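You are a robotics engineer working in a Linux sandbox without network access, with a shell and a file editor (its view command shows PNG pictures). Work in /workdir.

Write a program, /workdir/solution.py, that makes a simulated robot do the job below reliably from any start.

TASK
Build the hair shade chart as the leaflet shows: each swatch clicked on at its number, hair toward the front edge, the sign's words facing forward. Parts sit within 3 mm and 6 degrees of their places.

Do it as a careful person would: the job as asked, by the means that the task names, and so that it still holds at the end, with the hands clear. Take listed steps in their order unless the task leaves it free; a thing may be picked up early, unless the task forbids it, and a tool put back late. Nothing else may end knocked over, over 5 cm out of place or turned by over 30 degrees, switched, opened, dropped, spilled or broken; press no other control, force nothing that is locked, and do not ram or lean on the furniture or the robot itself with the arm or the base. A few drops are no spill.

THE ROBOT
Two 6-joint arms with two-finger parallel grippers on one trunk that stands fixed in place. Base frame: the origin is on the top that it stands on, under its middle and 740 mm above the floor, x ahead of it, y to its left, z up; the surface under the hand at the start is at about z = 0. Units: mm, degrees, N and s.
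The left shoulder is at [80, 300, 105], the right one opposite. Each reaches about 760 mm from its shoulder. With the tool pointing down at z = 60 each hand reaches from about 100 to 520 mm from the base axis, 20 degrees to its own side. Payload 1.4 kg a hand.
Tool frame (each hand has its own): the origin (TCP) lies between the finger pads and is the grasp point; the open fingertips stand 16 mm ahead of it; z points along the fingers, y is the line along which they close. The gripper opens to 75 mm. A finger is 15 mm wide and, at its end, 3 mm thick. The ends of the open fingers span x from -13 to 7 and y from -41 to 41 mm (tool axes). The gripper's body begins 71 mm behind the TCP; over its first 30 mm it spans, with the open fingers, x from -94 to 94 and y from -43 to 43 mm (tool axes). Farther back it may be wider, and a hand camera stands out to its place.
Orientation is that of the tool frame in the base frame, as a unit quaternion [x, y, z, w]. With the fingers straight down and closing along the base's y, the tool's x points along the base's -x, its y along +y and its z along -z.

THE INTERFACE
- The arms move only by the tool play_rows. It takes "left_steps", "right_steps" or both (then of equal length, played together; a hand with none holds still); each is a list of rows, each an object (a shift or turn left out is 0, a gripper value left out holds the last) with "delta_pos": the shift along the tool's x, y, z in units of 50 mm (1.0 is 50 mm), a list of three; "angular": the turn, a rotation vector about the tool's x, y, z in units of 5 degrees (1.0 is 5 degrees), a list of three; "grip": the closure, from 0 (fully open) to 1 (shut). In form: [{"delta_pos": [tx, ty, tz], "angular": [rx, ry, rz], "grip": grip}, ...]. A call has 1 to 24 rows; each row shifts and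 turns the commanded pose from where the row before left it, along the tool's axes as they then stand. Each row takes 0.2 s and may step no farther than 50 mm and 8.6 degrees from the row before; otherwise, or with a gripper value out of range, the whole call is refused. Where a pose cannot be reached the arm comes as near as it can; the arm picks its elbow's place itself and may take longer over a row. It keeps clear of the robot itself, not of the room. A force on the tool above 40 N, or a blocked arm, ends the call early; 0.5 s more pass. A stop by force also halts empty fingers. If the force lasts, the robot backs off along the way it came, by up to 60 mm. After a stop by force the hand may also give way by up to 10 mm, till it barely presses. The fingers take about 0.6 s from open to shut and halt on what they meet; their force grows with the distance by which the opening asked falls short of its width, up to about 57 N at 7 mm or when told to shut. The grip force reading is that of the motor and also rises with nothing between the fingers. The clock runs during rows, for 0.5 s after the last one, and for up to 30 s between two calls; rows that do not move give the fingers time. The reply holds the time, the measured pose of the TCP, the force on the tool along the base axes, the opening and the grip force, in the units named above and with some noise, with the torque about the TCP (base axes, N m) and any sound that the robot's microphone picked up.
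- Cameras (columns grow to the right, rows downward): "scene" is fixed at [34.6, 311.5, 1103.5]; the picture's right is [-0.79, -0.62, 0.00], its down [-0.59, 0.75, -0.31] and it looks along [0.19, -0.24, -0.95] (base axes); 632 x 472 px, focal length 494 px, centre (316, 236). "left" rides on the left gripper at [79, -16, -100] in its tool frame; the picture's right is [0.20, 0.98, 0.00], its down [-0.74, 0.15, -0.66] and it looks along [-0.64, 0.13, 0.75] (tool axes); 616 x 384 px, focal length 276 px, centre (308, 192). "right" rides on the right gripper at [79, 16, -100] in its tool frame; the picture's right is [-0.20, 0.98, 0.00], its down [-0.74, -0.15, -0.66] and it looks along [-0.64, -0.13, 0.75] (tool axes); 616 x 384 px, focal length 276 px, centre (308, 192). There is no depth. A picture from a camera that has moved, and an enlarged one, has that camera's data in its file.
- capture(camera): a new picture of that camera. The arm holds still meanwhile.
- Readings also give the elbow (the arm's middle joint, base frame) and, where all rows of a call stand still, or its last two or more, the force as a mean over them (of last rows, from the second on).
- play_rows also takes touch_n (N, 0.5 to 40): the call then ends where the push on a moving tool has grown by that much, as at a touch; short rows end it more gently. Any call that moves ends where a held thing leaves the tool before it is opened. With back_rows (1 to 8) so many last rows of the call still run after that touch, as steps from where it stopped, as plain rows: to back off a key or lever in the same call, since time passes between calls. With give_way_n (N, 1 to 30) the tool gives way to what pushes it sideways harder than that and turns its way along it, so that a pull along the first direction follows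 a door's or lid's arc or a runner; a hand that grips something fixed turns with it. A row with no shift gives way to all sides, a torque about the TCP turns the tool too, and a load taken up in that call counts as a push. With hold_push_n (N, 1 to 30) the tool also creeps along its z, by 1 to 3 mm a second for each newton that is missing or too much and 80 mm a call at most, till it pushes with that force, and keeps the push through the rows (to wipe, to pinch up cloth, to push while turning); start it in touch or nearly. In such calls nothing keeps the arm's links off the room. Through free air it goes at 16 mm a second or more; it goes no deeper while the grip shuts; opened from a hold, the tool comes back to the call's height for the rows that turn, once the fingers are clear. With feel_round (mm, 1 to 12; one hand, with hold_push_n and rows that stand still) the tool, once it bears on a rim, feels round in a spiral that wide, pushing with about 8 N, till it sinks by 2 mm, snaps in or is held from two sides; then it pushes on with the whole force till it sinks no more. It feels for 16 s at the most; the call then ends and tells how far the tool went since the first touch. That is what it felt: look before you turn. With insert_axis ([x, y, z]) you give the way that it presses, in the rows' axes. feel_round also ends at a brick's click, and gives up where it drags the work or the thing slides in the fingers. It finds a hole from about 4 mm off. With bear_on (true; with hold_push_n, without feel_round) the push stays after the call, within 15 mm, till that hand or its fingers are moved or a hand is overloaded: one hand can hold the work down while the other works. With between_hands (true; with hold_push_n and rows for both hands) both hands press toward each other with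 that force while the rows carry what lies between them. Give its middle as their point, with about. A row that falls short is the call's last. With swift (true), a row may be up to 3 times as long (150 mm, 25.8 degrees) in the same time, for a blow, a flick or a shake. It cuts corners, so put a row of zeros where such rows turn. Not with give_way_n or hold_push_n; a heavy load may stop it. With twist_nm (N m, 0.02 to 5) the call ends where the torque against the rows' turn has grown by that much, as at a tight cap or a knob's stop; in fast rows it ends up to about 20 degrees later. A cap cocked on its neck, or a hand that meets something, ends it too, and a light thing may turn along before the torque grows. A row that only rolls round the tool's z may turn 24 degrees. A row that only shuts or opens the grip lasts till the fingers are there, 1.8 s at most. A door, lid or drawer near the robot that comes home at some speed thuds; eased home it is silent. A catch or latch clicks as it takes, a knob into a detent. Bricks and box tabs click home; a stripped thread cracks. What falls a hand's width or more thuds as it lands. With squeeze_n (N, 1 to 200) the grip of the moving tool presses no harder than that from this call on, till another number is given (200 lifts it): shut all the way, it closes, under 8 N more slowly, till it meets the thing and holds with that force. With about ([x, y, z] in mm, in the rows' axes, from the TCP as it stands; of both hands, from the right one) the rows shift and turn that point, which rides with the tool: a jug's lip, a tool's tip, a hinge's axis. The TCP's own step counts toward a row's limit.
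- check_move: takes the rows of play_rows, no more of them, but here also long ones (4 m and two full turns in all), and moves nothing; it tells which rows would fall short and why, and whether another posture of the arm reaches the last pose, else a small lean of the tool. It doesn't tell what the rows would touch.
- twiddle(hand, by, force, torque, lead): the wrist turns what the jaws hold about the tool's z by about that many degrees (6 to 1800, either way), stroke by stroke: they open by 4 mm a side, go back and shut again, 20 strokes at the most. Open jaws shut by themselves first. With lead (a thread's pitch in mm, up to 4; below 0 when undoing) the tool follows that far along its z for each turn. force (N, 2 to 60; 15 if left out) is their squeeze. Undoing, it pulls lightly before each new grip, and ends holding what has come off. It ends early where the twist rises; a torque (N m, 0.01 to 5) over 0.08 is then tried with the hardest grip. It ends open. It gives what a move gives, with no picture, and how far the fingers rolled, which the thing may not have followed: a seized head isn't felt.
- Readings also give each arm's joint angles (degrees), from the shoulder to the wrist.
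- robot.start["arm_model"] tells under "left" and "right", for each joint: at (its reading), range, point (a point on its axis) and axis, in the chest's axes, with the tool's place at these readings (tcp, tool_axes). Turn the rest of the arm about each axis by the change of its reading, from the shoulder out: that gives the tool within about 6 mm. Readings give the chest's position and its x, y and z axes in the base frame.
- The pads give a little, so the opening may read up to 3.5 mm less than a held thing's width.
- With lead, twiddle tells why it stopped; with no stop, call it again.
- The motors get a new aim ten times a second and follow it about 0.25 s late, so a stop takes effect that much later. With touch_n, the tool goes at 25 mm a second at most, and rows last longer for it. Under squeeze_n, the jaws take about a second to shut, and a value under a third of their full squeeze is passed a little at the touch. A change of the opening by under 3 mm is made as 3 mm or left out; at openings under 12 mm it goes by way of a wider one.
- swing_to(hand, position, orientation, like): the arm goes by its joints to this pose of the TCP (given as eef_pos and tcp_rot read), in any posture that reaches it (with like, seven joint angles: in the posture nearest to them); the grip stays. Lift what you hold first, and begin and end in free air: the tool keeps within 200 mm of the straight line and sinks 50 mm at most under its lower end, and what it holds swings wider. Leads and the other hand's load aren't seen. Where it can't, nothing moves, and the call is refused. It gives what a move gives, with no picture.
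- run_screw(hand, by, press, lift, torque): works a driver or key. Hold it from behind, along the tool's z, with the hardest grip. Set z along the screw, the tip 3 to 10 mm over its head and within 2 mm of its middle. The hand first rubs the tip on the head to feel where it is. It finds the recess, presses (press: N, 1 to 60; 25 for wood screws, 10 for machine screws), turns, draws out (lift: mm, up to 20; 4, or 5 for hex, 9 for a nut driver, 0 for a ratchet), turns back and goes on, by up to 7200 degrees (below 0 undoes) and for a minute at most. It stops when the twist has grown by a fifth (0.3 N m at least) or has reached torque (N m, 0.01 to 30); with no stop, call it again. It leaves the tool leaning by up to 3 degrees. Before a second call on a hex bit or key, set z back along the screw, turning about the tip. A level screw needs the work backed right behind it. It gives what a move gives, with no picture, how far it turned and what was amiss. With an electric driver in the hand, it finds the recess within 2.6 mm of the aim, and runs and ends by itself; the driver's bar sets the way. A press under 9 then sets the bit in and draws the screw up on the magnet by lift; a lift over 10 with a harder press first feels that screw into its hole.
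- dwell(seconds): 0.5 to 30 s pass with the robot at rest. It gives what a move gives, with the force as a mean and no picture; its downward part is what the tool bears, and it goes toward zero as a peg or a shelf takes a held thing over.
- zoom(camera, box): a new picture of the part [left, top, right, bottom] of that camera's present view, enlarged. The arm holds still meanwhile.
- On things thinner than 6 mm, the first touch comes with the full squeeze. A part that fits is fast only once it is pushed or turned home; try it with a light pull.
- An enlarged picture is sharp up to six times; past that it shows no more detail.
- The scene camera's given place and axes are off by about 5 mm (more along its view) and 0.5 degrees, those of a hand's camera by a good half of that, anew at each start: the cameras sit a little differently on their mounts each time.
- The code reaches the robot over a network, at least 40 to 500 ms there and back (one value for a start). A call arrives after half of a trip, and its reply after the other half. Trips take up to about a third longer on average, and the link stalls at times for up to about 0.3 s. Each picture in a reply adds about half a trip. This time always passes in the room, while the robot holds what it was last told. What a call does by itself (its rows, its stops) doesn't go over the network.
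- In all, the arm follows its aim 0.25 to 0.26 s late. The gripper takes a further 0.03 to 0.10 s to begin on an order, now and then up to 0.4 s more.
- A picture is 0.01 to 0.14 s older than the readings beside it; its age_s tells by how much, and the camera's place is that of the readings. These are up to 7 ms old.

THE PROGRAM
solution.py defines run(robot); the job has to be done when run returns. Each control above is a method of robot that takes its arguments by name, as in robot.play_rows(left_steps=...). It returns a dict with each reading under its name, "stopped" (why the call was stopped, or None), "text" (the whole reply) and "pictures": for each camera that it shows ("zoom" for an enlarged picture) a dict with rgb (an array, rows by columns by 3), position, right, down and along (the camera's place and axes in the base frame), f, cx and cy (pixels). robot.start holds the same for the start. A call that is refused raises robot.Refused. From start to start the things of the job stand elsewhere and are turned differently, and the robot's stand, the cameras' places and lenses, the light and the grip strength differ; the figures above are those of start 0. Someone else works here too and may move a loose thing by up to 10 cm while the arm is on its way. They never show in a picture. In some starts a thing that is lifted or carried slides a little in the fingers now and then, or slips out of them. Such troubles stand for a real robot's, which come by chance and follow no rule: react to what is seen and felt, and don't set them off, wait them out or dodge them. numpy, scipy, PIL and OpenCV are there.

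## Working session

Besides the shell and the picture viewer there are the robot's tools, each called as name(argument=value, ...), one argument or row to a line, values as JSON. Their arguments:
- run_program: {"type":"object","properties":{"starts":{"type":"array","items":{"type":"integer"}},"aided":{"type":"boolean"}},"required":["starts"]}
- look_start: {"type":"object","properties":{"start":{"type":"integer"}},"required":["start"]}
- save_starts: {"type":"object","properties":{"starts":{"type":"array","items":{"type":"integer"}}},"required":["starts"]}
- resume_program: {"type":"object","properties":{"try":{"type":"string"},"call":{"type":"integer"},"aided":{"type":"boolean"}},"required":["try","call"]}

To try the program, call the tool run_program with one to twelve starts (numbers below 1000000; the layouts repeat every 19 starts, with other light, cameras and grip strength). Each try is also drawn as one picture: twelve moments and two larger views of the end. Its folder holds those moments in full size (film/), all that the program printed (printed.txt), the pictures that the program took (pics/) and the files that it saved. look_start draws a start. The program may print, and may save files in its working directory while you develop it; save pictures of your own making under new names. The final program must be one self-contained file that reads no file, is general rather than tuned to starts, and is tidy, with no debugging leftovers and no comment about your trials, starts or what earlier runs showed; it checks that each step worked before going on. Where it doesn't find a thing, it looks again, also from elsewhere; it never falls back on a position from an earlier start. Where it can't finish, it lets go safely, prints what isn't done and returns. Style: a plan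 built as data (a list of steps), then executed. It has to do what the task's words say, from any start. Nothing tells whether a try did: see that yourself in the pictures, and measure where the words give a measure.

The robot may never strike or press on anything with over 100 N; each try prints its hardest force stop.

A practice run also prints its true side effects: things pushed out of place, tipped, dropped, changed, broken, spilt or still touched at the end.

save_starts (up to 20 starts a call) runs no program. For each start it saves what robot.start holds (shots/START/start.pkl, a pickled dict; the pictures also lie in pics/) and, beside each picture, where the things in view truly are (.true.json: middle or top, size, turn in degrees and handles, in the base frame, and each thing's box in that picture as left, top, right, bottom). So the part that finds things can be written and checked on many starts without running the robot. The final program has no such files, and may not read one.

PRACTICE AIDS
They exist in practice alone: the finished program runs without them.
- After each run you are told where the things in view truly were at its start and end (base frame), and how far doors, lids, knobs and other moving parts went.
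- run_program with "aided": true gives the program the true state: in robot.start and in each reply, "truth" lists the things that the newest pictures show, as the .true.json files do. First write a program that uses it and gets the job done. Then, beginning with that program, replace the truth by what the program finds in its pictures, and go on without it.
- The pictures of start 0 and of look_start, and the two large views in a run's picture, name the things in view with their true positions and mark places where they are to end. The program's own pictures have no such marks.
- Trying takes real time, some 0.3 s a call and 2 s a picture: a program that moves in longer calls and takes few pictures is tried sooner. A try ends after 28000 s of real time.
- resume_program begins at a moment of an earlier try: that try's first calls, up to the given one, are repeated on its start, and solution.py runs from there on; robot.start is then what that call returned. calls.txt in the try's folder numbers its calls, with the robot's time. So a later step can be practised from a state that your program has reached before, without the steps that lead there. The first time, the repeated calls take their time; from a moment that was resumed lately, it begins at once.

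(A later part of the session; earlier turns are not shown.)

View /workdir/v/a.jpg

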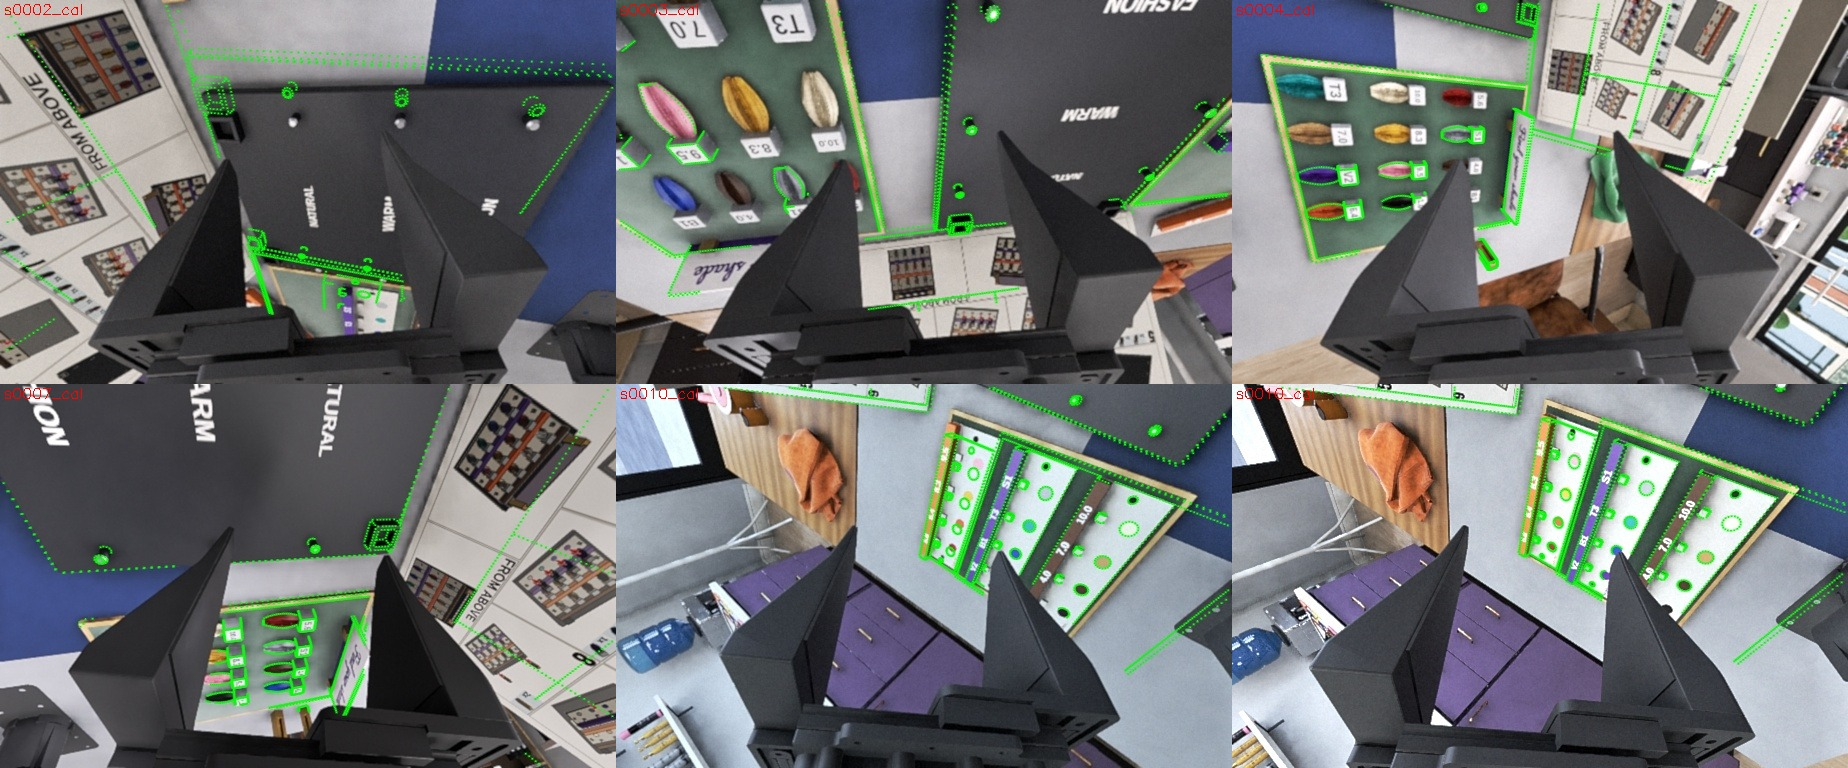

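```bash
cd /workdir && ls && wc -l src/*.py && cat mk.sh && cat dev/wrap.py | head -150
```

```text
__pycache__
dev
keep
mk.sh
mont.py
pics
runs
shots
solution.py
src
start0
v
    92 src/a_geom.py
    95 src/b_shapes.py
   291 src/c_view.py
   291 src/d_parts.py
   174 src/e_find.py
   321 src/f_arm.py
   240 src/g_plan.py
   212 src/h_eyes.py
   323 src/i_job.py
  2039 total
#!/bin/bash
# dev build: mk.sh tail.py
cd /workdir; cat src/*.py dev/wrap.py dev/$1 > solution.py; python -m py_compile solution.py


# ---- development harness
import os, pickle, time, traceback, glob, io
np.set_printoptions(precision=2, suppress=True, linewidth=200)
_S = dict(n=0, t=0, t0=time.time(), out=None)
def note(*a):
    if _S['out'] is None: _S['out'] = open('out.txt', 'w')
    _S['out'].write('%d %.0f ' % (_S['n'], _S['t']) + ' '.join(' '.join(str(x).split()) if isinstance(x, np.ndarray) else str(x) for x in a) + '\n'); _S['out'].flush()
def called(name, arguments, reply):
    _S['n'] += 1; _S['t'] = reply.get('t', _S['t'])
    extra = {k: v for k, v in reply.items() if not k.startswith(('left', 'right', 'chest', 'stopped in', 'stops so')) and k not in ('t', 'text', 'pictures') and v}
    if extra and (name not in ('capture', 'zoom') or 'heard' in extra): note('   !!', extra)
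    if name in ('capture', 'zoom'):
        os.makedirs('my', exist_ok=True); k = 'zoom' if name == 'zoom' else arguments['camera']; p = reply['pictures'][k]; f = 'my/%04d_%s' % (_S['n'], k)
        cv2.imwrite(f + '.png', np.ascontiguousarray(np.asarray(p['rgb'], np.uint8)[:, :, ::-1]), [cv2.IMWRITE_PNG_COMPRESSION, 1])
        __import__('json').dump({a: np.asarray(b).tolist() for a, b in p.items() if a != 'rgb'}, open(f + '.json', 'w'))
    if _S['n'] == 1: pickle.dump(_S['robot'].start, open('start.pkl', 'wb'))
    with open('log.pkl', 'ab') as f: pickle.dump((_S['n'], name, arguments, {k: v for k, v in reply.items() if k != 'pictures'}), f)
def snap(tag, v, parts, more=()):
    im = v.rgb.copy()
    for ps, bl, col in ((parts, more, (0, 255, 0)), (more, (), (255, 0, 255))):
        if ps:
            uv = v.project(v.outline(ps, bl)[0])
            for u in uv[v.shows(uv)]: cv2.circle(im, tuple(int(x) for x in np.rint(u * 16)), 8, col, -1, cv2.LINE_AA, 4)
    cv2.imwrite('s%04d_%s.jpg' % (_S['n'], tag), im[:, :, ::-1])
def record(kind, eyes, view, thing, arm=None):
    with open('sights.pkl', 'ab') as f: pickle.dump(dict(kind=kind, n=_S['n'], VT=view.T, covered=cv2.imencode('.png', view.covered)[1], name=thing.name, world={t.name: (t.T, t.seated) for t in eyes.world.things}, tool=arm and arm.tool, first=arm and arm.first_hold), f)
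def spy(arm, tag):
    if _S.get('spy'):
        Q = app(inv(arm.mount), PINCH + (0, 0, 6)); c = np.round(Q[:2] / Q[2] * 276 + (308, 192)); arm.link.call('zoom', camera=arm.hand, box=np.r_[c - (102.5, 64), c + (102.5, 64)].tolist())
        with open('spy.pkl', 'ab') as f: pickle.dump(dict(tag=tag, n=_S['n'], name=arm.held.name, hand=arm.hand, mount=arm.mount, tool=arm.tool, hold=arm.hold, first=arm.first_hold, width=arm.width), f)
class _P(pickle.Pickler):
    def persistent_id(s, o):
        if o is _S.get('robot', _S): return 'robot'
        if isinstance(o, type) and globals().get(o.__name__) is o and o.__name__ != 'Rotation': return o.__name__
class _U(pickle.Unpickler):
    def persistent_load(s, k): return _S.get('robot') if k == 'robot' else globals()[k]
def checkpoint(b, tag):
    note('== CHECKPOINT', tag, 'real %.0f cpu %.0f rss %d' % (time.time() - _S['t0'], time.process_time(), __import__('resource').getrusage(0).ru_maxrss/1024))
    kept = [t.clues for t in b.world.things]
    for t in b.world.things:
        if t.seated or not isinstance(t, Post): t.clues = []
        for v, _ in t.clues: v._edge_maps = None; v._likeness = {}
    with open('c%04d.pkl' % _S['n'], 'wb') as f: _P(f).dump(b)
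    for t, c in zip(b.world.things, kept): t.clues = c
def restore(d, n):
    b = _U(open('%s/c%04d.pkl' % (d, n), 'rb')).load()
    for old, new in zip(b.world.parts, [p for s in make_plan() for p in s.parts]):
        for k, v in vars(new).items():
            if k in ('entry', 'paint') or not hasattr(old, k): setattr(old, k, v)
    w = b.world
    if not hasattr(w, 'holder'): w.holder = w.fixtures[1:]
    return b
cv2.setNumThreads(1)
def wrap(deg):
    return (deg + 180) % 360 - 180


def yaw_of(T):
    return np.degrees(np.arctan2(T[1, 0] - T[0, 1], T[0, 0] + T[1, 1]))


def tilt_of(T):
    return np.degrees(np.arccos(np.clip(T[2, 2], -1, 1)))
```

```bash
cd /workdir && cat src/h_eyes.py
```

```text
# ---------------------------------------------------------------- looking


def around(point, radius):
    return np.clip(point[:2] + radius * np.array([[-1], [1]]), *TABLE)


class Eyes:
    """Keeps the world up to date from the scene camera and the hands' cameras."""

    def __init__(self, link, arms, world):
        self.link, self.arms, self.world = link, arms, world
        self.levelling = None

    def scene_view(self):
        """An enlarged picture of the table from the scene camera, with the arms masked."""
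        view = self.link.view("scene", zoom=3)
        if self.levelling is not None:
            view.T = self.levelling @ view.T
        for arm in self.arms:
            arm.mask(view, arm.q)
        return view.around(grid(*TABLE.T, [0, 80]))

    def find(self, view, thing, area):
        """Looks for a better sighting of something that stands on the bare table."""
        seen = search(view, thing, area, Relief([]), self.world.shapes(self.world.parts), keep=15)
        note("  find", thing.name, seen.T[:3, 3], round(yaw_of(seen.T)), round(tilt_of(seen.T)), np.array([seen.paint, seen.edges, seen.shown, seen.evidence]))  #D
        if seen.evidence > thing.evidence:
            thing.seen_at(seen)

    def find_doubtful(self, view, area):
        """Looks for all that is in doubt: the trays first, since the parts lie on them."""
        world = self.world
        for tray, side in zip(world.trays, (330, -330)):
            place = app(world.base.T, (0, side, 0))
            if tray.evidence < 0 and area[0, 1] < place[1] < area[1, 1]:
                self.find(view, tray, around(place, 200))
        self.hunt(view, [part for part in world.parts if part in world.doubtful()], area)

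    def hunt(self, view, parts, area):
        """Looks for better sightings of some parts. Each is masked for the rest of the search: the best first, the plain posts last."""
        world, floor, sightings = self.world, self.world.floor(), dict.fromkeys(parts)
        known = [part for part in world.parts if part not in parts and part.evidence >= 0]
        misleading = (Swatch, Post) if all(isinstance(part, (Post, Sign)) for part in parts) else (Swatch, Post, Sign, Leaflet)
        view = view.without(world.shapes([thing for thing in [world.leaflet, *known] if isinstance(thing, misleading)]))
        while sightings:
            sightings = {part: seen or search(view, part, area, floor, world.shapes(known)) for part, seen in sightings.items()}
            part = max(sightings, key=lambda part: (not isinstance(part, Post), sightings[part].evidence))
            seen = sightings.pop(part)
            note("  hunt", part.name, seen.T[:3, 3], round(yaw_of(seen.T)), round(tilt_of(seen.T)), np.array([seen.paint, seen.edges, seen.marks, seen.evidence]))  #D
            if seen.evidence > part.evidence:
                part.clues = []
                part.seen_at(seen)
            if seen.evidence >= 0 and isinstance(part, misleading):
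                view = view.without(world.shapes([part]))
                for other, rival in sightings.items():
                    if not view.shows(view.project(app(rival.T, other.shape.boxes.mean(2)))).all():
                        sightings[other] = None if gap(rival.T, seen.T)[0] < 100 else rival
        world.untangle()

    def review(self, view):
        """Refits the trays and loose parts of which a hand has a good view, and dismisses those that it doesn't show."""
        world = self.world
        for thing in world.trays + world.loose():
            if thing.T is None or unit(view.T[:3, 3] - thing.T[:3, 3])[2] < 0.7 or view.shows(view.project(thing.core())).mean() < 0.6:
                continue
            standing = [part for part in world.parts if not isinstance(part, Strip) or thing in world.trays]
            seen = Sighting(view, thing, thing.T, (2, 2, 0, 0, 0, 1.5), world.shapes(standing, thing))
            note("  review", thing.name, seen.fit.twist, np.array([seen.paint, seen.edges, seen.marks, seen.shown]), thing.T[:3, 3])  #D
            if seen.score < thing.disproof and seen.shown > 0.35:
                thing.dismiss()
            elif seen.evidence > thing.evidence:
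                thing.seen_at(seen)

    def confirm(self, view, thing):
        """Whether the scene camera shows a thing, or shows it as well as before. A loose thing's pose follows if it has crept."""
        seen = Sighting(view, thing, thing.T, (2, 2, 0, 0, 0, 1.5), self.world.shapes(self.world.parts, thing))
        note("  confirm", thing.name, seen.fit.twist, np.array([seen.paint, seen.edges, seen.marks]))  #D
        (T, score), thing.glimpse = thing.glimpse, (thing.T, seen.score)
        there = seen.score > (thing.proof_seated if thing.seated else thing.proof - 0.15)
        if there and not thing.seated and max(gap(seen.T, thing.T)) > 2.5:
            thing.T = seen.T
        return there or max(gap(T, thing.T)) < 5 and seen.score > score - 0.2

    def check_chart(self, view):
        """Follows the base if it has moved, and takes back the seats of parts that aren't seen in them."""
        world, base = self.world, self.world.base
        near, far = (fit([view], world.shapes(world.chart()), base.T, (reach, reach, 0, 0, 0, turn), tries=tries)
                     for reach, turn, tries in ((3, 1, 1500), (55, 10, 40000)))
        note("  chart", near.twist, round(near.score, 2), near.count, far.twist, round(far.score, 2))  #D
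        base.T = (far if far.score > near.score + 0.1 else near).move @ base.T
        for part in world.chart()[1:]:
            part.T = world.seat(part)
        for part in world.chart()[1:]:
            part.seated = self.confirm(view, part)

    def hideout(self, arm):
        """The joint angles at which an arm hides least of the table from the scene camera."""
        def hidden(q):
            view = View(self.link.robot.start["pictures"]["scene"])
            arm.mask(view, q)
            crowded = norm(arm.chain.fk(q)[:3, 3] - view.T[:3, 3]) < 300
            return np.round(crowded - view.shows(view.project(grid(*np.linspace((170, -450), (550, 530), 25).T, [0]))).mean(), 2)

        return min(HIDEOUTS, key=hidden)

    def level(self, view):
        """Finds the base, and corrects the scene camera's height and tilt by its known size."""
        base, eye = self.world.base, shift(*view.T[:3, 3])
        self.find(view, base, TABLE)
        if base.T is None:
            raise Setback("the base is not to be seen")
        ray = unit((base.T - eye)[:3, 3])
        seen = max((Sighting(view, base, shift(*depth * ray) @ base.T, (2, 2, 2, 0.4, 0.4, 0.7)) for depth in range(-45, 46, 3)),
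                   key=lambda seen: seen.edges)
        error = to_twist(inv(eye) @ seen.T @ inv(base.T) @ eye) * (0, 0, 1, 1, 1, 0)
        note("  level", error)  #D
        self.levelling = eye @ inv(eye @ from_twist(error))
        view.T = self.levelling @ view.T
        T = from_twist(to_twist(self.levelling @ seen.T) * (1, 1, 0, 0, 0, 1))
        base.seen_at(Sighting(view, base, T, (2, 2, 0, 0, 0, 1.5)))
        self.find(view, base, around(T[:3, 3], 130))
        self.find(view, self.world.leaflet, around(app(base.T, (265, 0, 0)), (40, 160)))

    def survey(self):
        """Finds everything from the scene camera."""
        world, view = self.world, self.scene_view()
        (self.level if self.levelling is None else self.check_chart)(view)
        for thing in world.trays + [part for part in world.loose() if not world.in_place(part)]:
            if thing.T is not None and not self.confirm(view, thing):
                thing.evidence = min(thing.evidence, -0.05)
        self.find_doubtful(view, TABLE)
        snap("survey", view.around(grid(*TABLE.T, [0])), world.shapes())  #D

    def look(self, arm, at_chart=False):
        """Takes a picture with a hand's camera, and learns from known things in it where the hand truly is."""
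        arm.fix = np.eye(4)
        world, view, tool = self.world, arm.view(), arm.tool
        for other in self.arms:
            if other.held and other is not arm:
                other.mask(view, other.q)
        behind = view.without([(arm.held.shape, tool @ arm.hold)] if arm.held else [], 3)
        landmarks = world.chart() if at_chart else world.landmarks()
        others = world.shapes([part for part in world.parts if part not in landmarks], arm.held)
        sigma = np.sqrt(np.diag(arm.correction.doubt(arm.q))) + (0.8, 0.8, 0.8, 0.2, 0.2, 0.2)
        rough = norm(sigma[:3]) > 9
        for widen in (1, 1.5 if rough else 2.5):
            reach = widen * norm(sigma[:3])
            found = fit([behind], world.shapes(landmarks, arm.held), tool, widen * sigma, others, int(400 + 60 * reach ** 2), int(3 + reach / 4))
            note("  look", arm.hand, at_chart, found.twist, "sigma", widen * sigma, round(found.score, 2), found.count)  #D
            view.placed = found.score > (0.45 if rough else 0.3) + 1 / np.sqrt(found.count + 1)
            if view.placed:
                tool = inv(found.move) @ tool
                arm.correction.learn(arm.q, tool, found.cov)
                arm.fix = inv(arm.correction.tool(arm.q)) @ tool
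                break
        view.T = arm.tool @ arm.mount
        return view

    def examine(self, view, thing):
        """Refines a loose thing's pose from a hand's view, or finds it nearby. It may prove to be another of its kind."""
        world, floor, believed = self.world, self.world.floor(), thing.T
        record("lying", self, view, thing)  #D
        outline = app(believed, thing.shape.corners)
        sink, lean = (0.8, 1) if np.ptp(np.r_[floor.under(outline), floor.under(outline, 4)]) < 1 else (2.5, 3)
        sigma, others = np.array([2.5, 2.5, sink, lean, lean, 2.5]), world.shapes([world.base] + world.parts, thing)
        thing.evidence = UNSEEN
        for widen, sharp in ((1, 0.56), (2.2, 0.7)):
            seen = Sighting(view, thing, believed, widen * sigma, others, tries=int(1000 * widen))
            note("  lying", thing.name, seen.fit.twist, np.array([seen.paint, seen.edges, seen.marks]))  #D
            if seen.edges + 0.25 * seen.evidence > sharp:
                kin = [part for part in world.loose() if type(part) is type(thing)]
                likest = max(kin, key=lambda part: sum(seen.looks_like(part)) + 0.15 * (part is thing))
                likest.seen_at(seen)
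                likest.evidence = 0
                break
        else:
            thing.dismiss()
        snap("lying", view, world.shapes(without=thing), [(thing.shape, seen.T)])  #D
        if thing.small and (thing.evidence < 0 or gap(believed, seen.T)[0] > 5):
            self.hunt(view, [thing], around(believed[:3, 3], 130))
        if thing.evidence == UNSEEN:
            thing.lose()
        if thing.evidence < 0:
            raise Setback("it is not where it seemed to be")

    def in_hand(self, view, arm, held_up=False):
        """Refines how the held thing sits between the fingers. If it looks amiss or is held up, it may have slid down or swung."""
        thing, tool = arm.held, arm.tool
        record("held", self, view, thing, arm)  #D
        T, axes = tool @ arm.first_hold, tool @ shift(*PINCH)

        def merit(slid):
            x, y, z = (slid.T @ inv(T) @ axes - axes)[:3, 3]
            return slid.score - 0.06 * max(0, norm([x, y, max(z, 0)]) - 2)

        seen = Sighting(view, thing, T, (1.5, 0.5, 1, 0.4, 1, 0.4), axes=axes)
        note("  in hand", thing.name, seen.fit.twist, np.array([seen.paint, seen.edges, seen.marks]))  #D
        if held_up or seen.edges < 0.62:
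            slid = max((Sighting(view, thing, shift(z=-z) @ T, (3, 0.5, 4, 0.5, 10, 0.5), axes=axes, tries=1000) for z in (0, 8, 18)),
                       key=merit)
            note("  slid?", thing.name, to_twist(inv(axes) @ slid.T @ inv(T) @ axes), np.array([slid.paint, slid.edges, slid.marks]))  #D
            if merit(slid) > seen.score + (0.15 if thing.small else 0.09):
                seen, arm.first_hold = slid, inv(tool) @ slid.T
                note("  SLID")  #D
        snap("held", view, self.world.shapes(without=thing), [(thing.shape, seen.T)])  #D
        if seen.edges < 0.35:
            raise Setback("it is not seen between the fingers")
        arm.hold = inv(tool) @ seen.T
        spy(arm, "held")  #D
```

```bash
cd /workdir && cat src/i_job.py
```

```text
# ---------------------------------------------------------------- the job

LOOKOUTS = np.array([(50, 25, 75, 70, 100, -50), (45, 5, 100, 62, 90, 30), (30, -10, 75, 80, 90, 90),
                     (0, -25, 90, 80, 90, 90), (-15, 5, 60, 80, 90, 90)], float)
PRESS_FORCES, SETBACK_EFFORT = (24, 33), 3


class Builder:
    def __init__(self, robot, parts):
        self.link, self.world = Link(robot), World(parts)
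        self.arms = [Arm(self.link, hand) for hand in ("left", "right")]
        self.eyes = Eyes(self.link, self.arms, self.world)
        self.stale = self.upset = False

    # Moving about

    def sweep(self, arm, goal, width=None):
        """Moves an arm to some joint angles, over whatever is in the way."""
        arm.anchor()
        arm.fix = np.eye(4)
        corners = route(arm, goal, self.world.relief(arm.held), width or arm.width)
        arm.play([*arm.paced(corners, 0.7 if arm.held else 1), goal], width)

    def clear_away(self, but=None):
        for arm in self.arms:
            if arm is not but and arm.q[0] > REST[0] + 5:
                self.sweep(arm, REST)

    def travel(self, arm, T, width=None):
        self.clear_away(but=arm)
        arm.fix = np.eye(4)
        self.sweep(arm, arm.angles(T), width)

    # Looking

    def survey(self):
        """Swings both arms out of the scene camera's sight and finds everything."""
        aside = np.r_[-90, REST[1:]]
        for arm in self.arms:
            self.sweep(arm, aside)
            arm.play(arm.paced([self.eyes.hideout(arm)], 1))
        try:
            self.eyes.survey()
        finally:
            for arm in self.arms:
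                arm.play(arm.paced([aside, REST], 1))
                arm.anchored = None
        self.stale = False

    def look_around(self, wanted):
        """Looks from the hands, from one lookout after the other, for as long as more is wanted."""
        for arm, q in itertools.product(reversed(self.arms), LOOKOUTS):
            if wanted():
                self.clear_away(but=arm)
                self.sweep(arm, q, 75)
                view = self.eyes.look(arm)
                snap("cal", view, self.world.shapes())  #D
                if view.placed:
                    self.eyes.review(view)
                if view.placed and self.world.doubtful() and view.T[2, 3] > 300:
                    self.eyes.find_doubtful(arm.view(zoom=1.875), around(view.T[:3, 3], 340))

    def get_ready(self):
        """Finds everything. Looking from all lookouts also teaches where the hands truly are."""
        self.survey()
        self.look_around(lambda: True)
        self.look_around(self.world.doubtful)
        for arm in self.arms:
            arm.heed_stops()
        sign = self.world.parts[-1]
        if sign.T is not None:
            self.world.holder = [(HOLDER, shift(z=-sign.T[2, 3]) @ sign.T)]

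    def sight(self, arm, held_up=False):
        """Where the held part is over the chart, by a fresh picture."""
        view = self.eyes.look(arm, at_chart=True)
        if not view.placed:
            raise Setback("the chart is not where it was")
        self.eyes.in_hand(view, arm, held_up)

    # Handling a part

    def approach(self, thing, move):
        """Hovers over a thing and tells whether it lies as the move expects."""
        expected, tool = thing.T, thing.T @ move.grip
        self.travel(move.arm, shift(z=headroom(thing, thing.T, tool)) @ tool, max(move.width + 13, 45))
        self.eyes.examine(self.eyes.look(move.arm), thing)
        return max(gap(expected, thing.T)) < 8

    def close_on(self, thing, move):
        """Shuts the fingers on a thing, which comes square between them."""
        arm = move.arm
        arm.grip(0)
        note("  width", arm.width)  #D
        if not max(move.width - 5.5, 1.5) < arm.width < move.width + 2:
            raise Setback("the fingers missed it")
        hold, pinch, axis = inv(arm.tool) @ thing.T, app(move.grip, PINCH), np.abs(move.grip[:3, 1]).argmax()
        squared = rotv(np.cross(hold[:3, axis] * np.sign(hold[1, axis]), (0, 1, 0))) @ hold[:3, :3]
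        arm.hold = arm.first_hold = pose(squared, app(hold, pinch) * (1, 0, 1) - squared @ pinch)
        arm.held, arm.taken_at = thing, thing.refuge(move.width)
        thing.clicked = False
        spy(arm, "grip")  #D

    def pick(self, thing, move):
        """Takes a thing and lifts it. For the edges of a flat one, the fingertips go right down."""
        arm, T, relief = move.arm, thing.T @ move.grip, self.world.relief(thing)
        T[2, 3] += max(0, 3.2 - relief.clearance(app(T, finger_points(move.width + 2)), 0))
        arm.settle(shift(z=headroom(thing, thing.T, T) - 10) @ T, T, width=move.width + 13)
        if gap(arm.tool, T)[0] > 2:
            arm.settle(T)
        if move.width == EDGE_TO_EDGE:
            arm.play(arm.shaken(arm.angles(shift(z=-5.5) @ T))[2:])
        self.close_on(thing, move)
        lifted = shift(z=np.clip(8 - relief.clearance(app(thing.T, thing.shape.corners), 0), HOVER, 65)) @ arm.tool
        arm.play(arm.straight([lifted, shift(-thing.berth * move.final) @ lifted], 0.25))

    def let_go(self, arm, rest=None):
        """Opens the fingers with the arm relaxed, and lifts them clear. The part comes to lie as high and level as its rest."""
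        thing, rise = arm.held, HOVER
        if thing:
            thing.T, arm.held = arm.tool @ arm.hold, None
            if rest is not None:
                thing.T = pose(rest[:3, :3], np.r_[thing.T[:2, 3], rest[2, 3]])
            rise = headroom(thing, thing.T, arm.tool)
        arm.play([arm.q] * 3, min(arm.width + 13, 75))
        arm.glide(shift(z=rise) @ arm.tool)

    def put_down(self, thing, move):
        arm = move.arm
        self.travel(arm, shift(z=20) @ move.target @ inv(arm.hold))
        self.eyes.in_hand(self.eyes.look(arm), arm)
        arm.play(arm.straight([shift(z=z) @ move.target @ inv(arm.hold) for z in (12, -2)], 0.2))
        self.let_go(arm, move.target)

    def pass_on(self, thing, move):
        """Holds a thing out for the other hand, which takes it on to its seat. Whichever hand ends up empty draws back."""
        giver, taker, grip = move.arm, move.then.arm, move.then.grip
        self.travel(giver, move.target @ inv(giver.hold))
        self.eyes.in_hand(self.eyes.look(giver), giver)
        thing.T = giver.tool @ giver.hold
        self.sweep(taker, taker.angles(thing.T @ grip @ shift(z=-STAND_OFF)), 35)
        try:
            for z in (-35, 0):
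                self.eyes.examine(self.eyes.look(taker), thing)
                taker.settle(thing.T @ grip @ shift(z=z - 25), thing.T @ grip @ shift(z=z))
            self.close_on(thing, move.then)
            giver.held = None
        finally:
            empty, width = (taker, 35) if giver.held else (giver, 75)
            empty.anchor()
            empty.play([empty.q] * 3, width)
            empty.glide(empty.tool @ shift(z=-45))
        self.insert(thing, move.then)

    def aim(self, arm, entry, start):
        """Brings the held part to the start of its way in."""
        lifted, tool = shift(z=max(0, -arm.misses(entry.probes, start)[:, 2].min())) @ arm.tool, start @ inv(arm.hold)
        arm.settle(lifted, shift(-entry.in_front) @ tool, tool)
        self.sight(arm, held_up=arm.misses(entry.probes, start)[:, 2].min() > 4)
        for _ in range(4):
            miss, tool = arm.misses(entry.probes, start), start @ inv(arm.hold)
            note("  aim", miss)  #D
            if miss[:, 2].min() > 4:
                arm.glide(shift(-entry.in_front, 0, 3) @ arm.tool)
                arm.glide(shift(-entry.in_front) @ tool)
            elif (np.abs(miss[:, :2]) < entry.within).all():
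                break
            arm.settle(tool)

    def lead(self, arm, entry, way):
        """Leads the held part through some poses, and tells how far above its seat it ends."""
        way = way @ inv(arm.hold)
        arm.play([*arm.straight(way, entry.speed), *arm.shaken(arm.angles(way[-1]))[2:]])
        note("  DOWN", arm.misses(entry.probes, self.world.seat(arm.held)), arm.reading("wrist_force"))  #D
        return arm.misses(entry.probes, self.world.seat(arm.held))[:, 2].max()

    def enter(self, arm, entry):
        """Leads the held part along its way in, again and again till it has gone in."""
        for nudge in entry.nudges:
            base = self.world.base.T @ shift(*nudge)
            self.aim(arm, entry, base @ entry.start)
            if all(self.lead(arm, entry, base @ way) < height for way, height in entry.legs):
                return
        raise Setback("it does not go in")

    def insert(self, thing, move):
        arm = move.arm
        self.travel(arm, self.world.way_in(thing)[0] @ inv(arm.hold))
        self.sight(arm)
        self.enter(arm, thing.entry)
        self.let_go(arm)
        thing.T = move.target
        self.eyes.examine(self.eyes.look(arm, at_chart=True), thing)
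        note("  RESULT", thing.name, to_twist(inv(move.target) @ thing.T))  #D

    def press_home(self, thing, move):
        """Presses on a swatch's clip with the shut fingertips till it is heard to click."""
        arm, R = move.arm, (self.world.seat(thing) @ move.grip)[:3, :3]
        tip, top = np.array([1 - np.clip(30 * R[2, 0], -3, 3), 0, 16]), app(self.world.seat(thing), (0, 0, thing.shape.hi[2]))
        above, touching, clear = (pose(R, top + (0, 0, z) - R @ tip) for z in (5, -2.5, 18))
        for force in PRESS_FORCES:
            arm.settle(above, width=0)
            pressing = arm.angles(touching) + np.outer([0.15, 0.4, 0.7, 0.92, 1, 1, 0.7, 0.35, 0.1], arm.push(np.array([0, 0, -force]), top))
            arm.play([*arm.straight([touching], 0.1), *pressing, *map(arm.angles, (touching, above, clear))])
            note("  pressed", force, thing.clicked)  #D
            if thing.clicked:
                return

    def take_back(self, arm):
        """Returns what a hand still holds to where it was taken. Tried for a second time, it leaves that undone."""
        thing, origin, arm.taken_at = arm.held, arm.taken_at, None
        arm.grip(0)
        if arm.width < 1.5:
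            arm.held = None
            thing.lose()
        elif origin is not None:
            arm.glide(shift(z=max(0, 95 - app(arm.tool @ arm.hold, thing.shape.corners)[:, 2].min())) @ arm.tool)
            self.travel(arm, shift(z=HOVER) @ origin @ inv(arm.hold))
            self.eyes.look(arm)
            arm.glide(origin @ inv(arm.hold), 0.15)
            self.let_go(arm, origin)

    def recover(self):
        """After a setback, brings both hands into free air and empty."""
        for arm in self.arms if self.upset else ():
            arm.anchor()
            if arm.held:
                self.take_back(arm)
            if arm.held or self.world.relief().clearance(app(arm.tool, finger_points(arm.width)), 10) < 5:
                self.let_go(arm)
        self.upset = False

    def take_stock(self):
        self.recover()
        if self.stale:
            self.survey()

    # Following the plan

    def choose_move(self, thing):
        checkpoint(self, thing.name)  #D
        if thing.T is None or thing.blunders:
            self.look_around(lambda: thing.evidence < 0)
        if thing.T is None:
            raise Setback("it is not to be seen")
        move = clearing_move(self.world, self.arms, thing) or onward_move(self.world, self.arms, thing)
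        if move is None:
            raise Setback("no hand can take it")
        note(" move", move.arm.hand, round(move.cost, 2), move.final, "ASIDE " + move.thing.name if move.thing is not thing else "", move.target[:3, 3], round(yaw_of(move.target)), round(tilt_of(move.target)), "grip", move.grip[:3, 2], app(move.grip, PINCH))  #D
        return move

    def make(self, thing, move):
        if not self.approach(thing, move):
            return
        if not self.world.in_place(thing) or thing.stuck and not thing.clicked:
            self.pick(thing, move)
            (self.insert if move.final else self.pass_on if move.then else self.put_down)(thing, move)
        if self.world.in_place(thing):
            if thing.clicks and not thing.clicked:
                self.press_home(thing, move)
            thing.T, thing.stuck = self.world.seat(thing), thing.clicks and not thing.clicked
            thing.seated = not thing.stuck

    def advance(self, thing):
        """Takes a part one move nearer to its seat. Till it is through, the move counts as one that went wrong."""
        move = self.choose_move(thing)
        self.link.work = move.thing
        move.thing.blunders.append(move)
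        self.make(move.thing, move)
        move.thing.blunders.pop()

    def attempt(self, action, *arguments):
        try:
            action(*arguments)
            return True
        except Setback as trouble:
            print("Setback:", trouble)
            note("SETBACK", trouble)  #D
            self.upset = self.stale = True
            return False

    def carry_out(self, plan, patience):
        """Always works on the plan's first part that isn't in its seat. After each step or setback, everything is looked over."""
        while any(self.attempt(self.take_stock) for _ in range(3)):
            due = [(step, part) for step in plan for part in step.parts
                   if not part.seated and part.effort < patience and all(need.seated for need in step.needs)]
            if not due:
                return
            step, part = due[0]
            part.effort += 1 if self.attempt(self.advance, part) else SETBACK_EFFORT
            self.stale |= all(part.seated for part in step.parts)

    def finish(self):
        """Leaves both hands empty and clear."""
        for action in (self.recover, self.recover, self.clear_away):
            self.attempt(action)


Step = collections.namedtuple("Step", "parts needs")


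def make_plan():
    """The leaflet's steps in their order: the parts to fit, and those that must be in place for it."""
    strips, posts = {row: Strip(row) for row in CHART}, [Post("left post", 1), Post("right post", -1)]
    return [Step(list(strips.values()), needs=[]),
            *(Step([Swatch(row, column) for column in range(len(COLUMNS))], needs=[strips[row]]) for row in CHART),
            Step(posts, needs=[]),
            Step([Sign("sign")], needs=posts)]


def run(robot):
    plan = make_plan()
    builder = Builder(robot, [part for step in plan for part in step.parts])
    builder.plan = plan  #D
    if any(builder.attempt(builder.get_ready) for _ in range(2)):
        for patience in (13, 28):
            builder.carry_out(plan, patience)
    builder.finish()
    undone = [part.name for part in builder.world.loose()]
    print("Not done: " + ", ".join(undone) if undone else "The shade chart is built.")
    checkpoint(builder, "end")  #D
```

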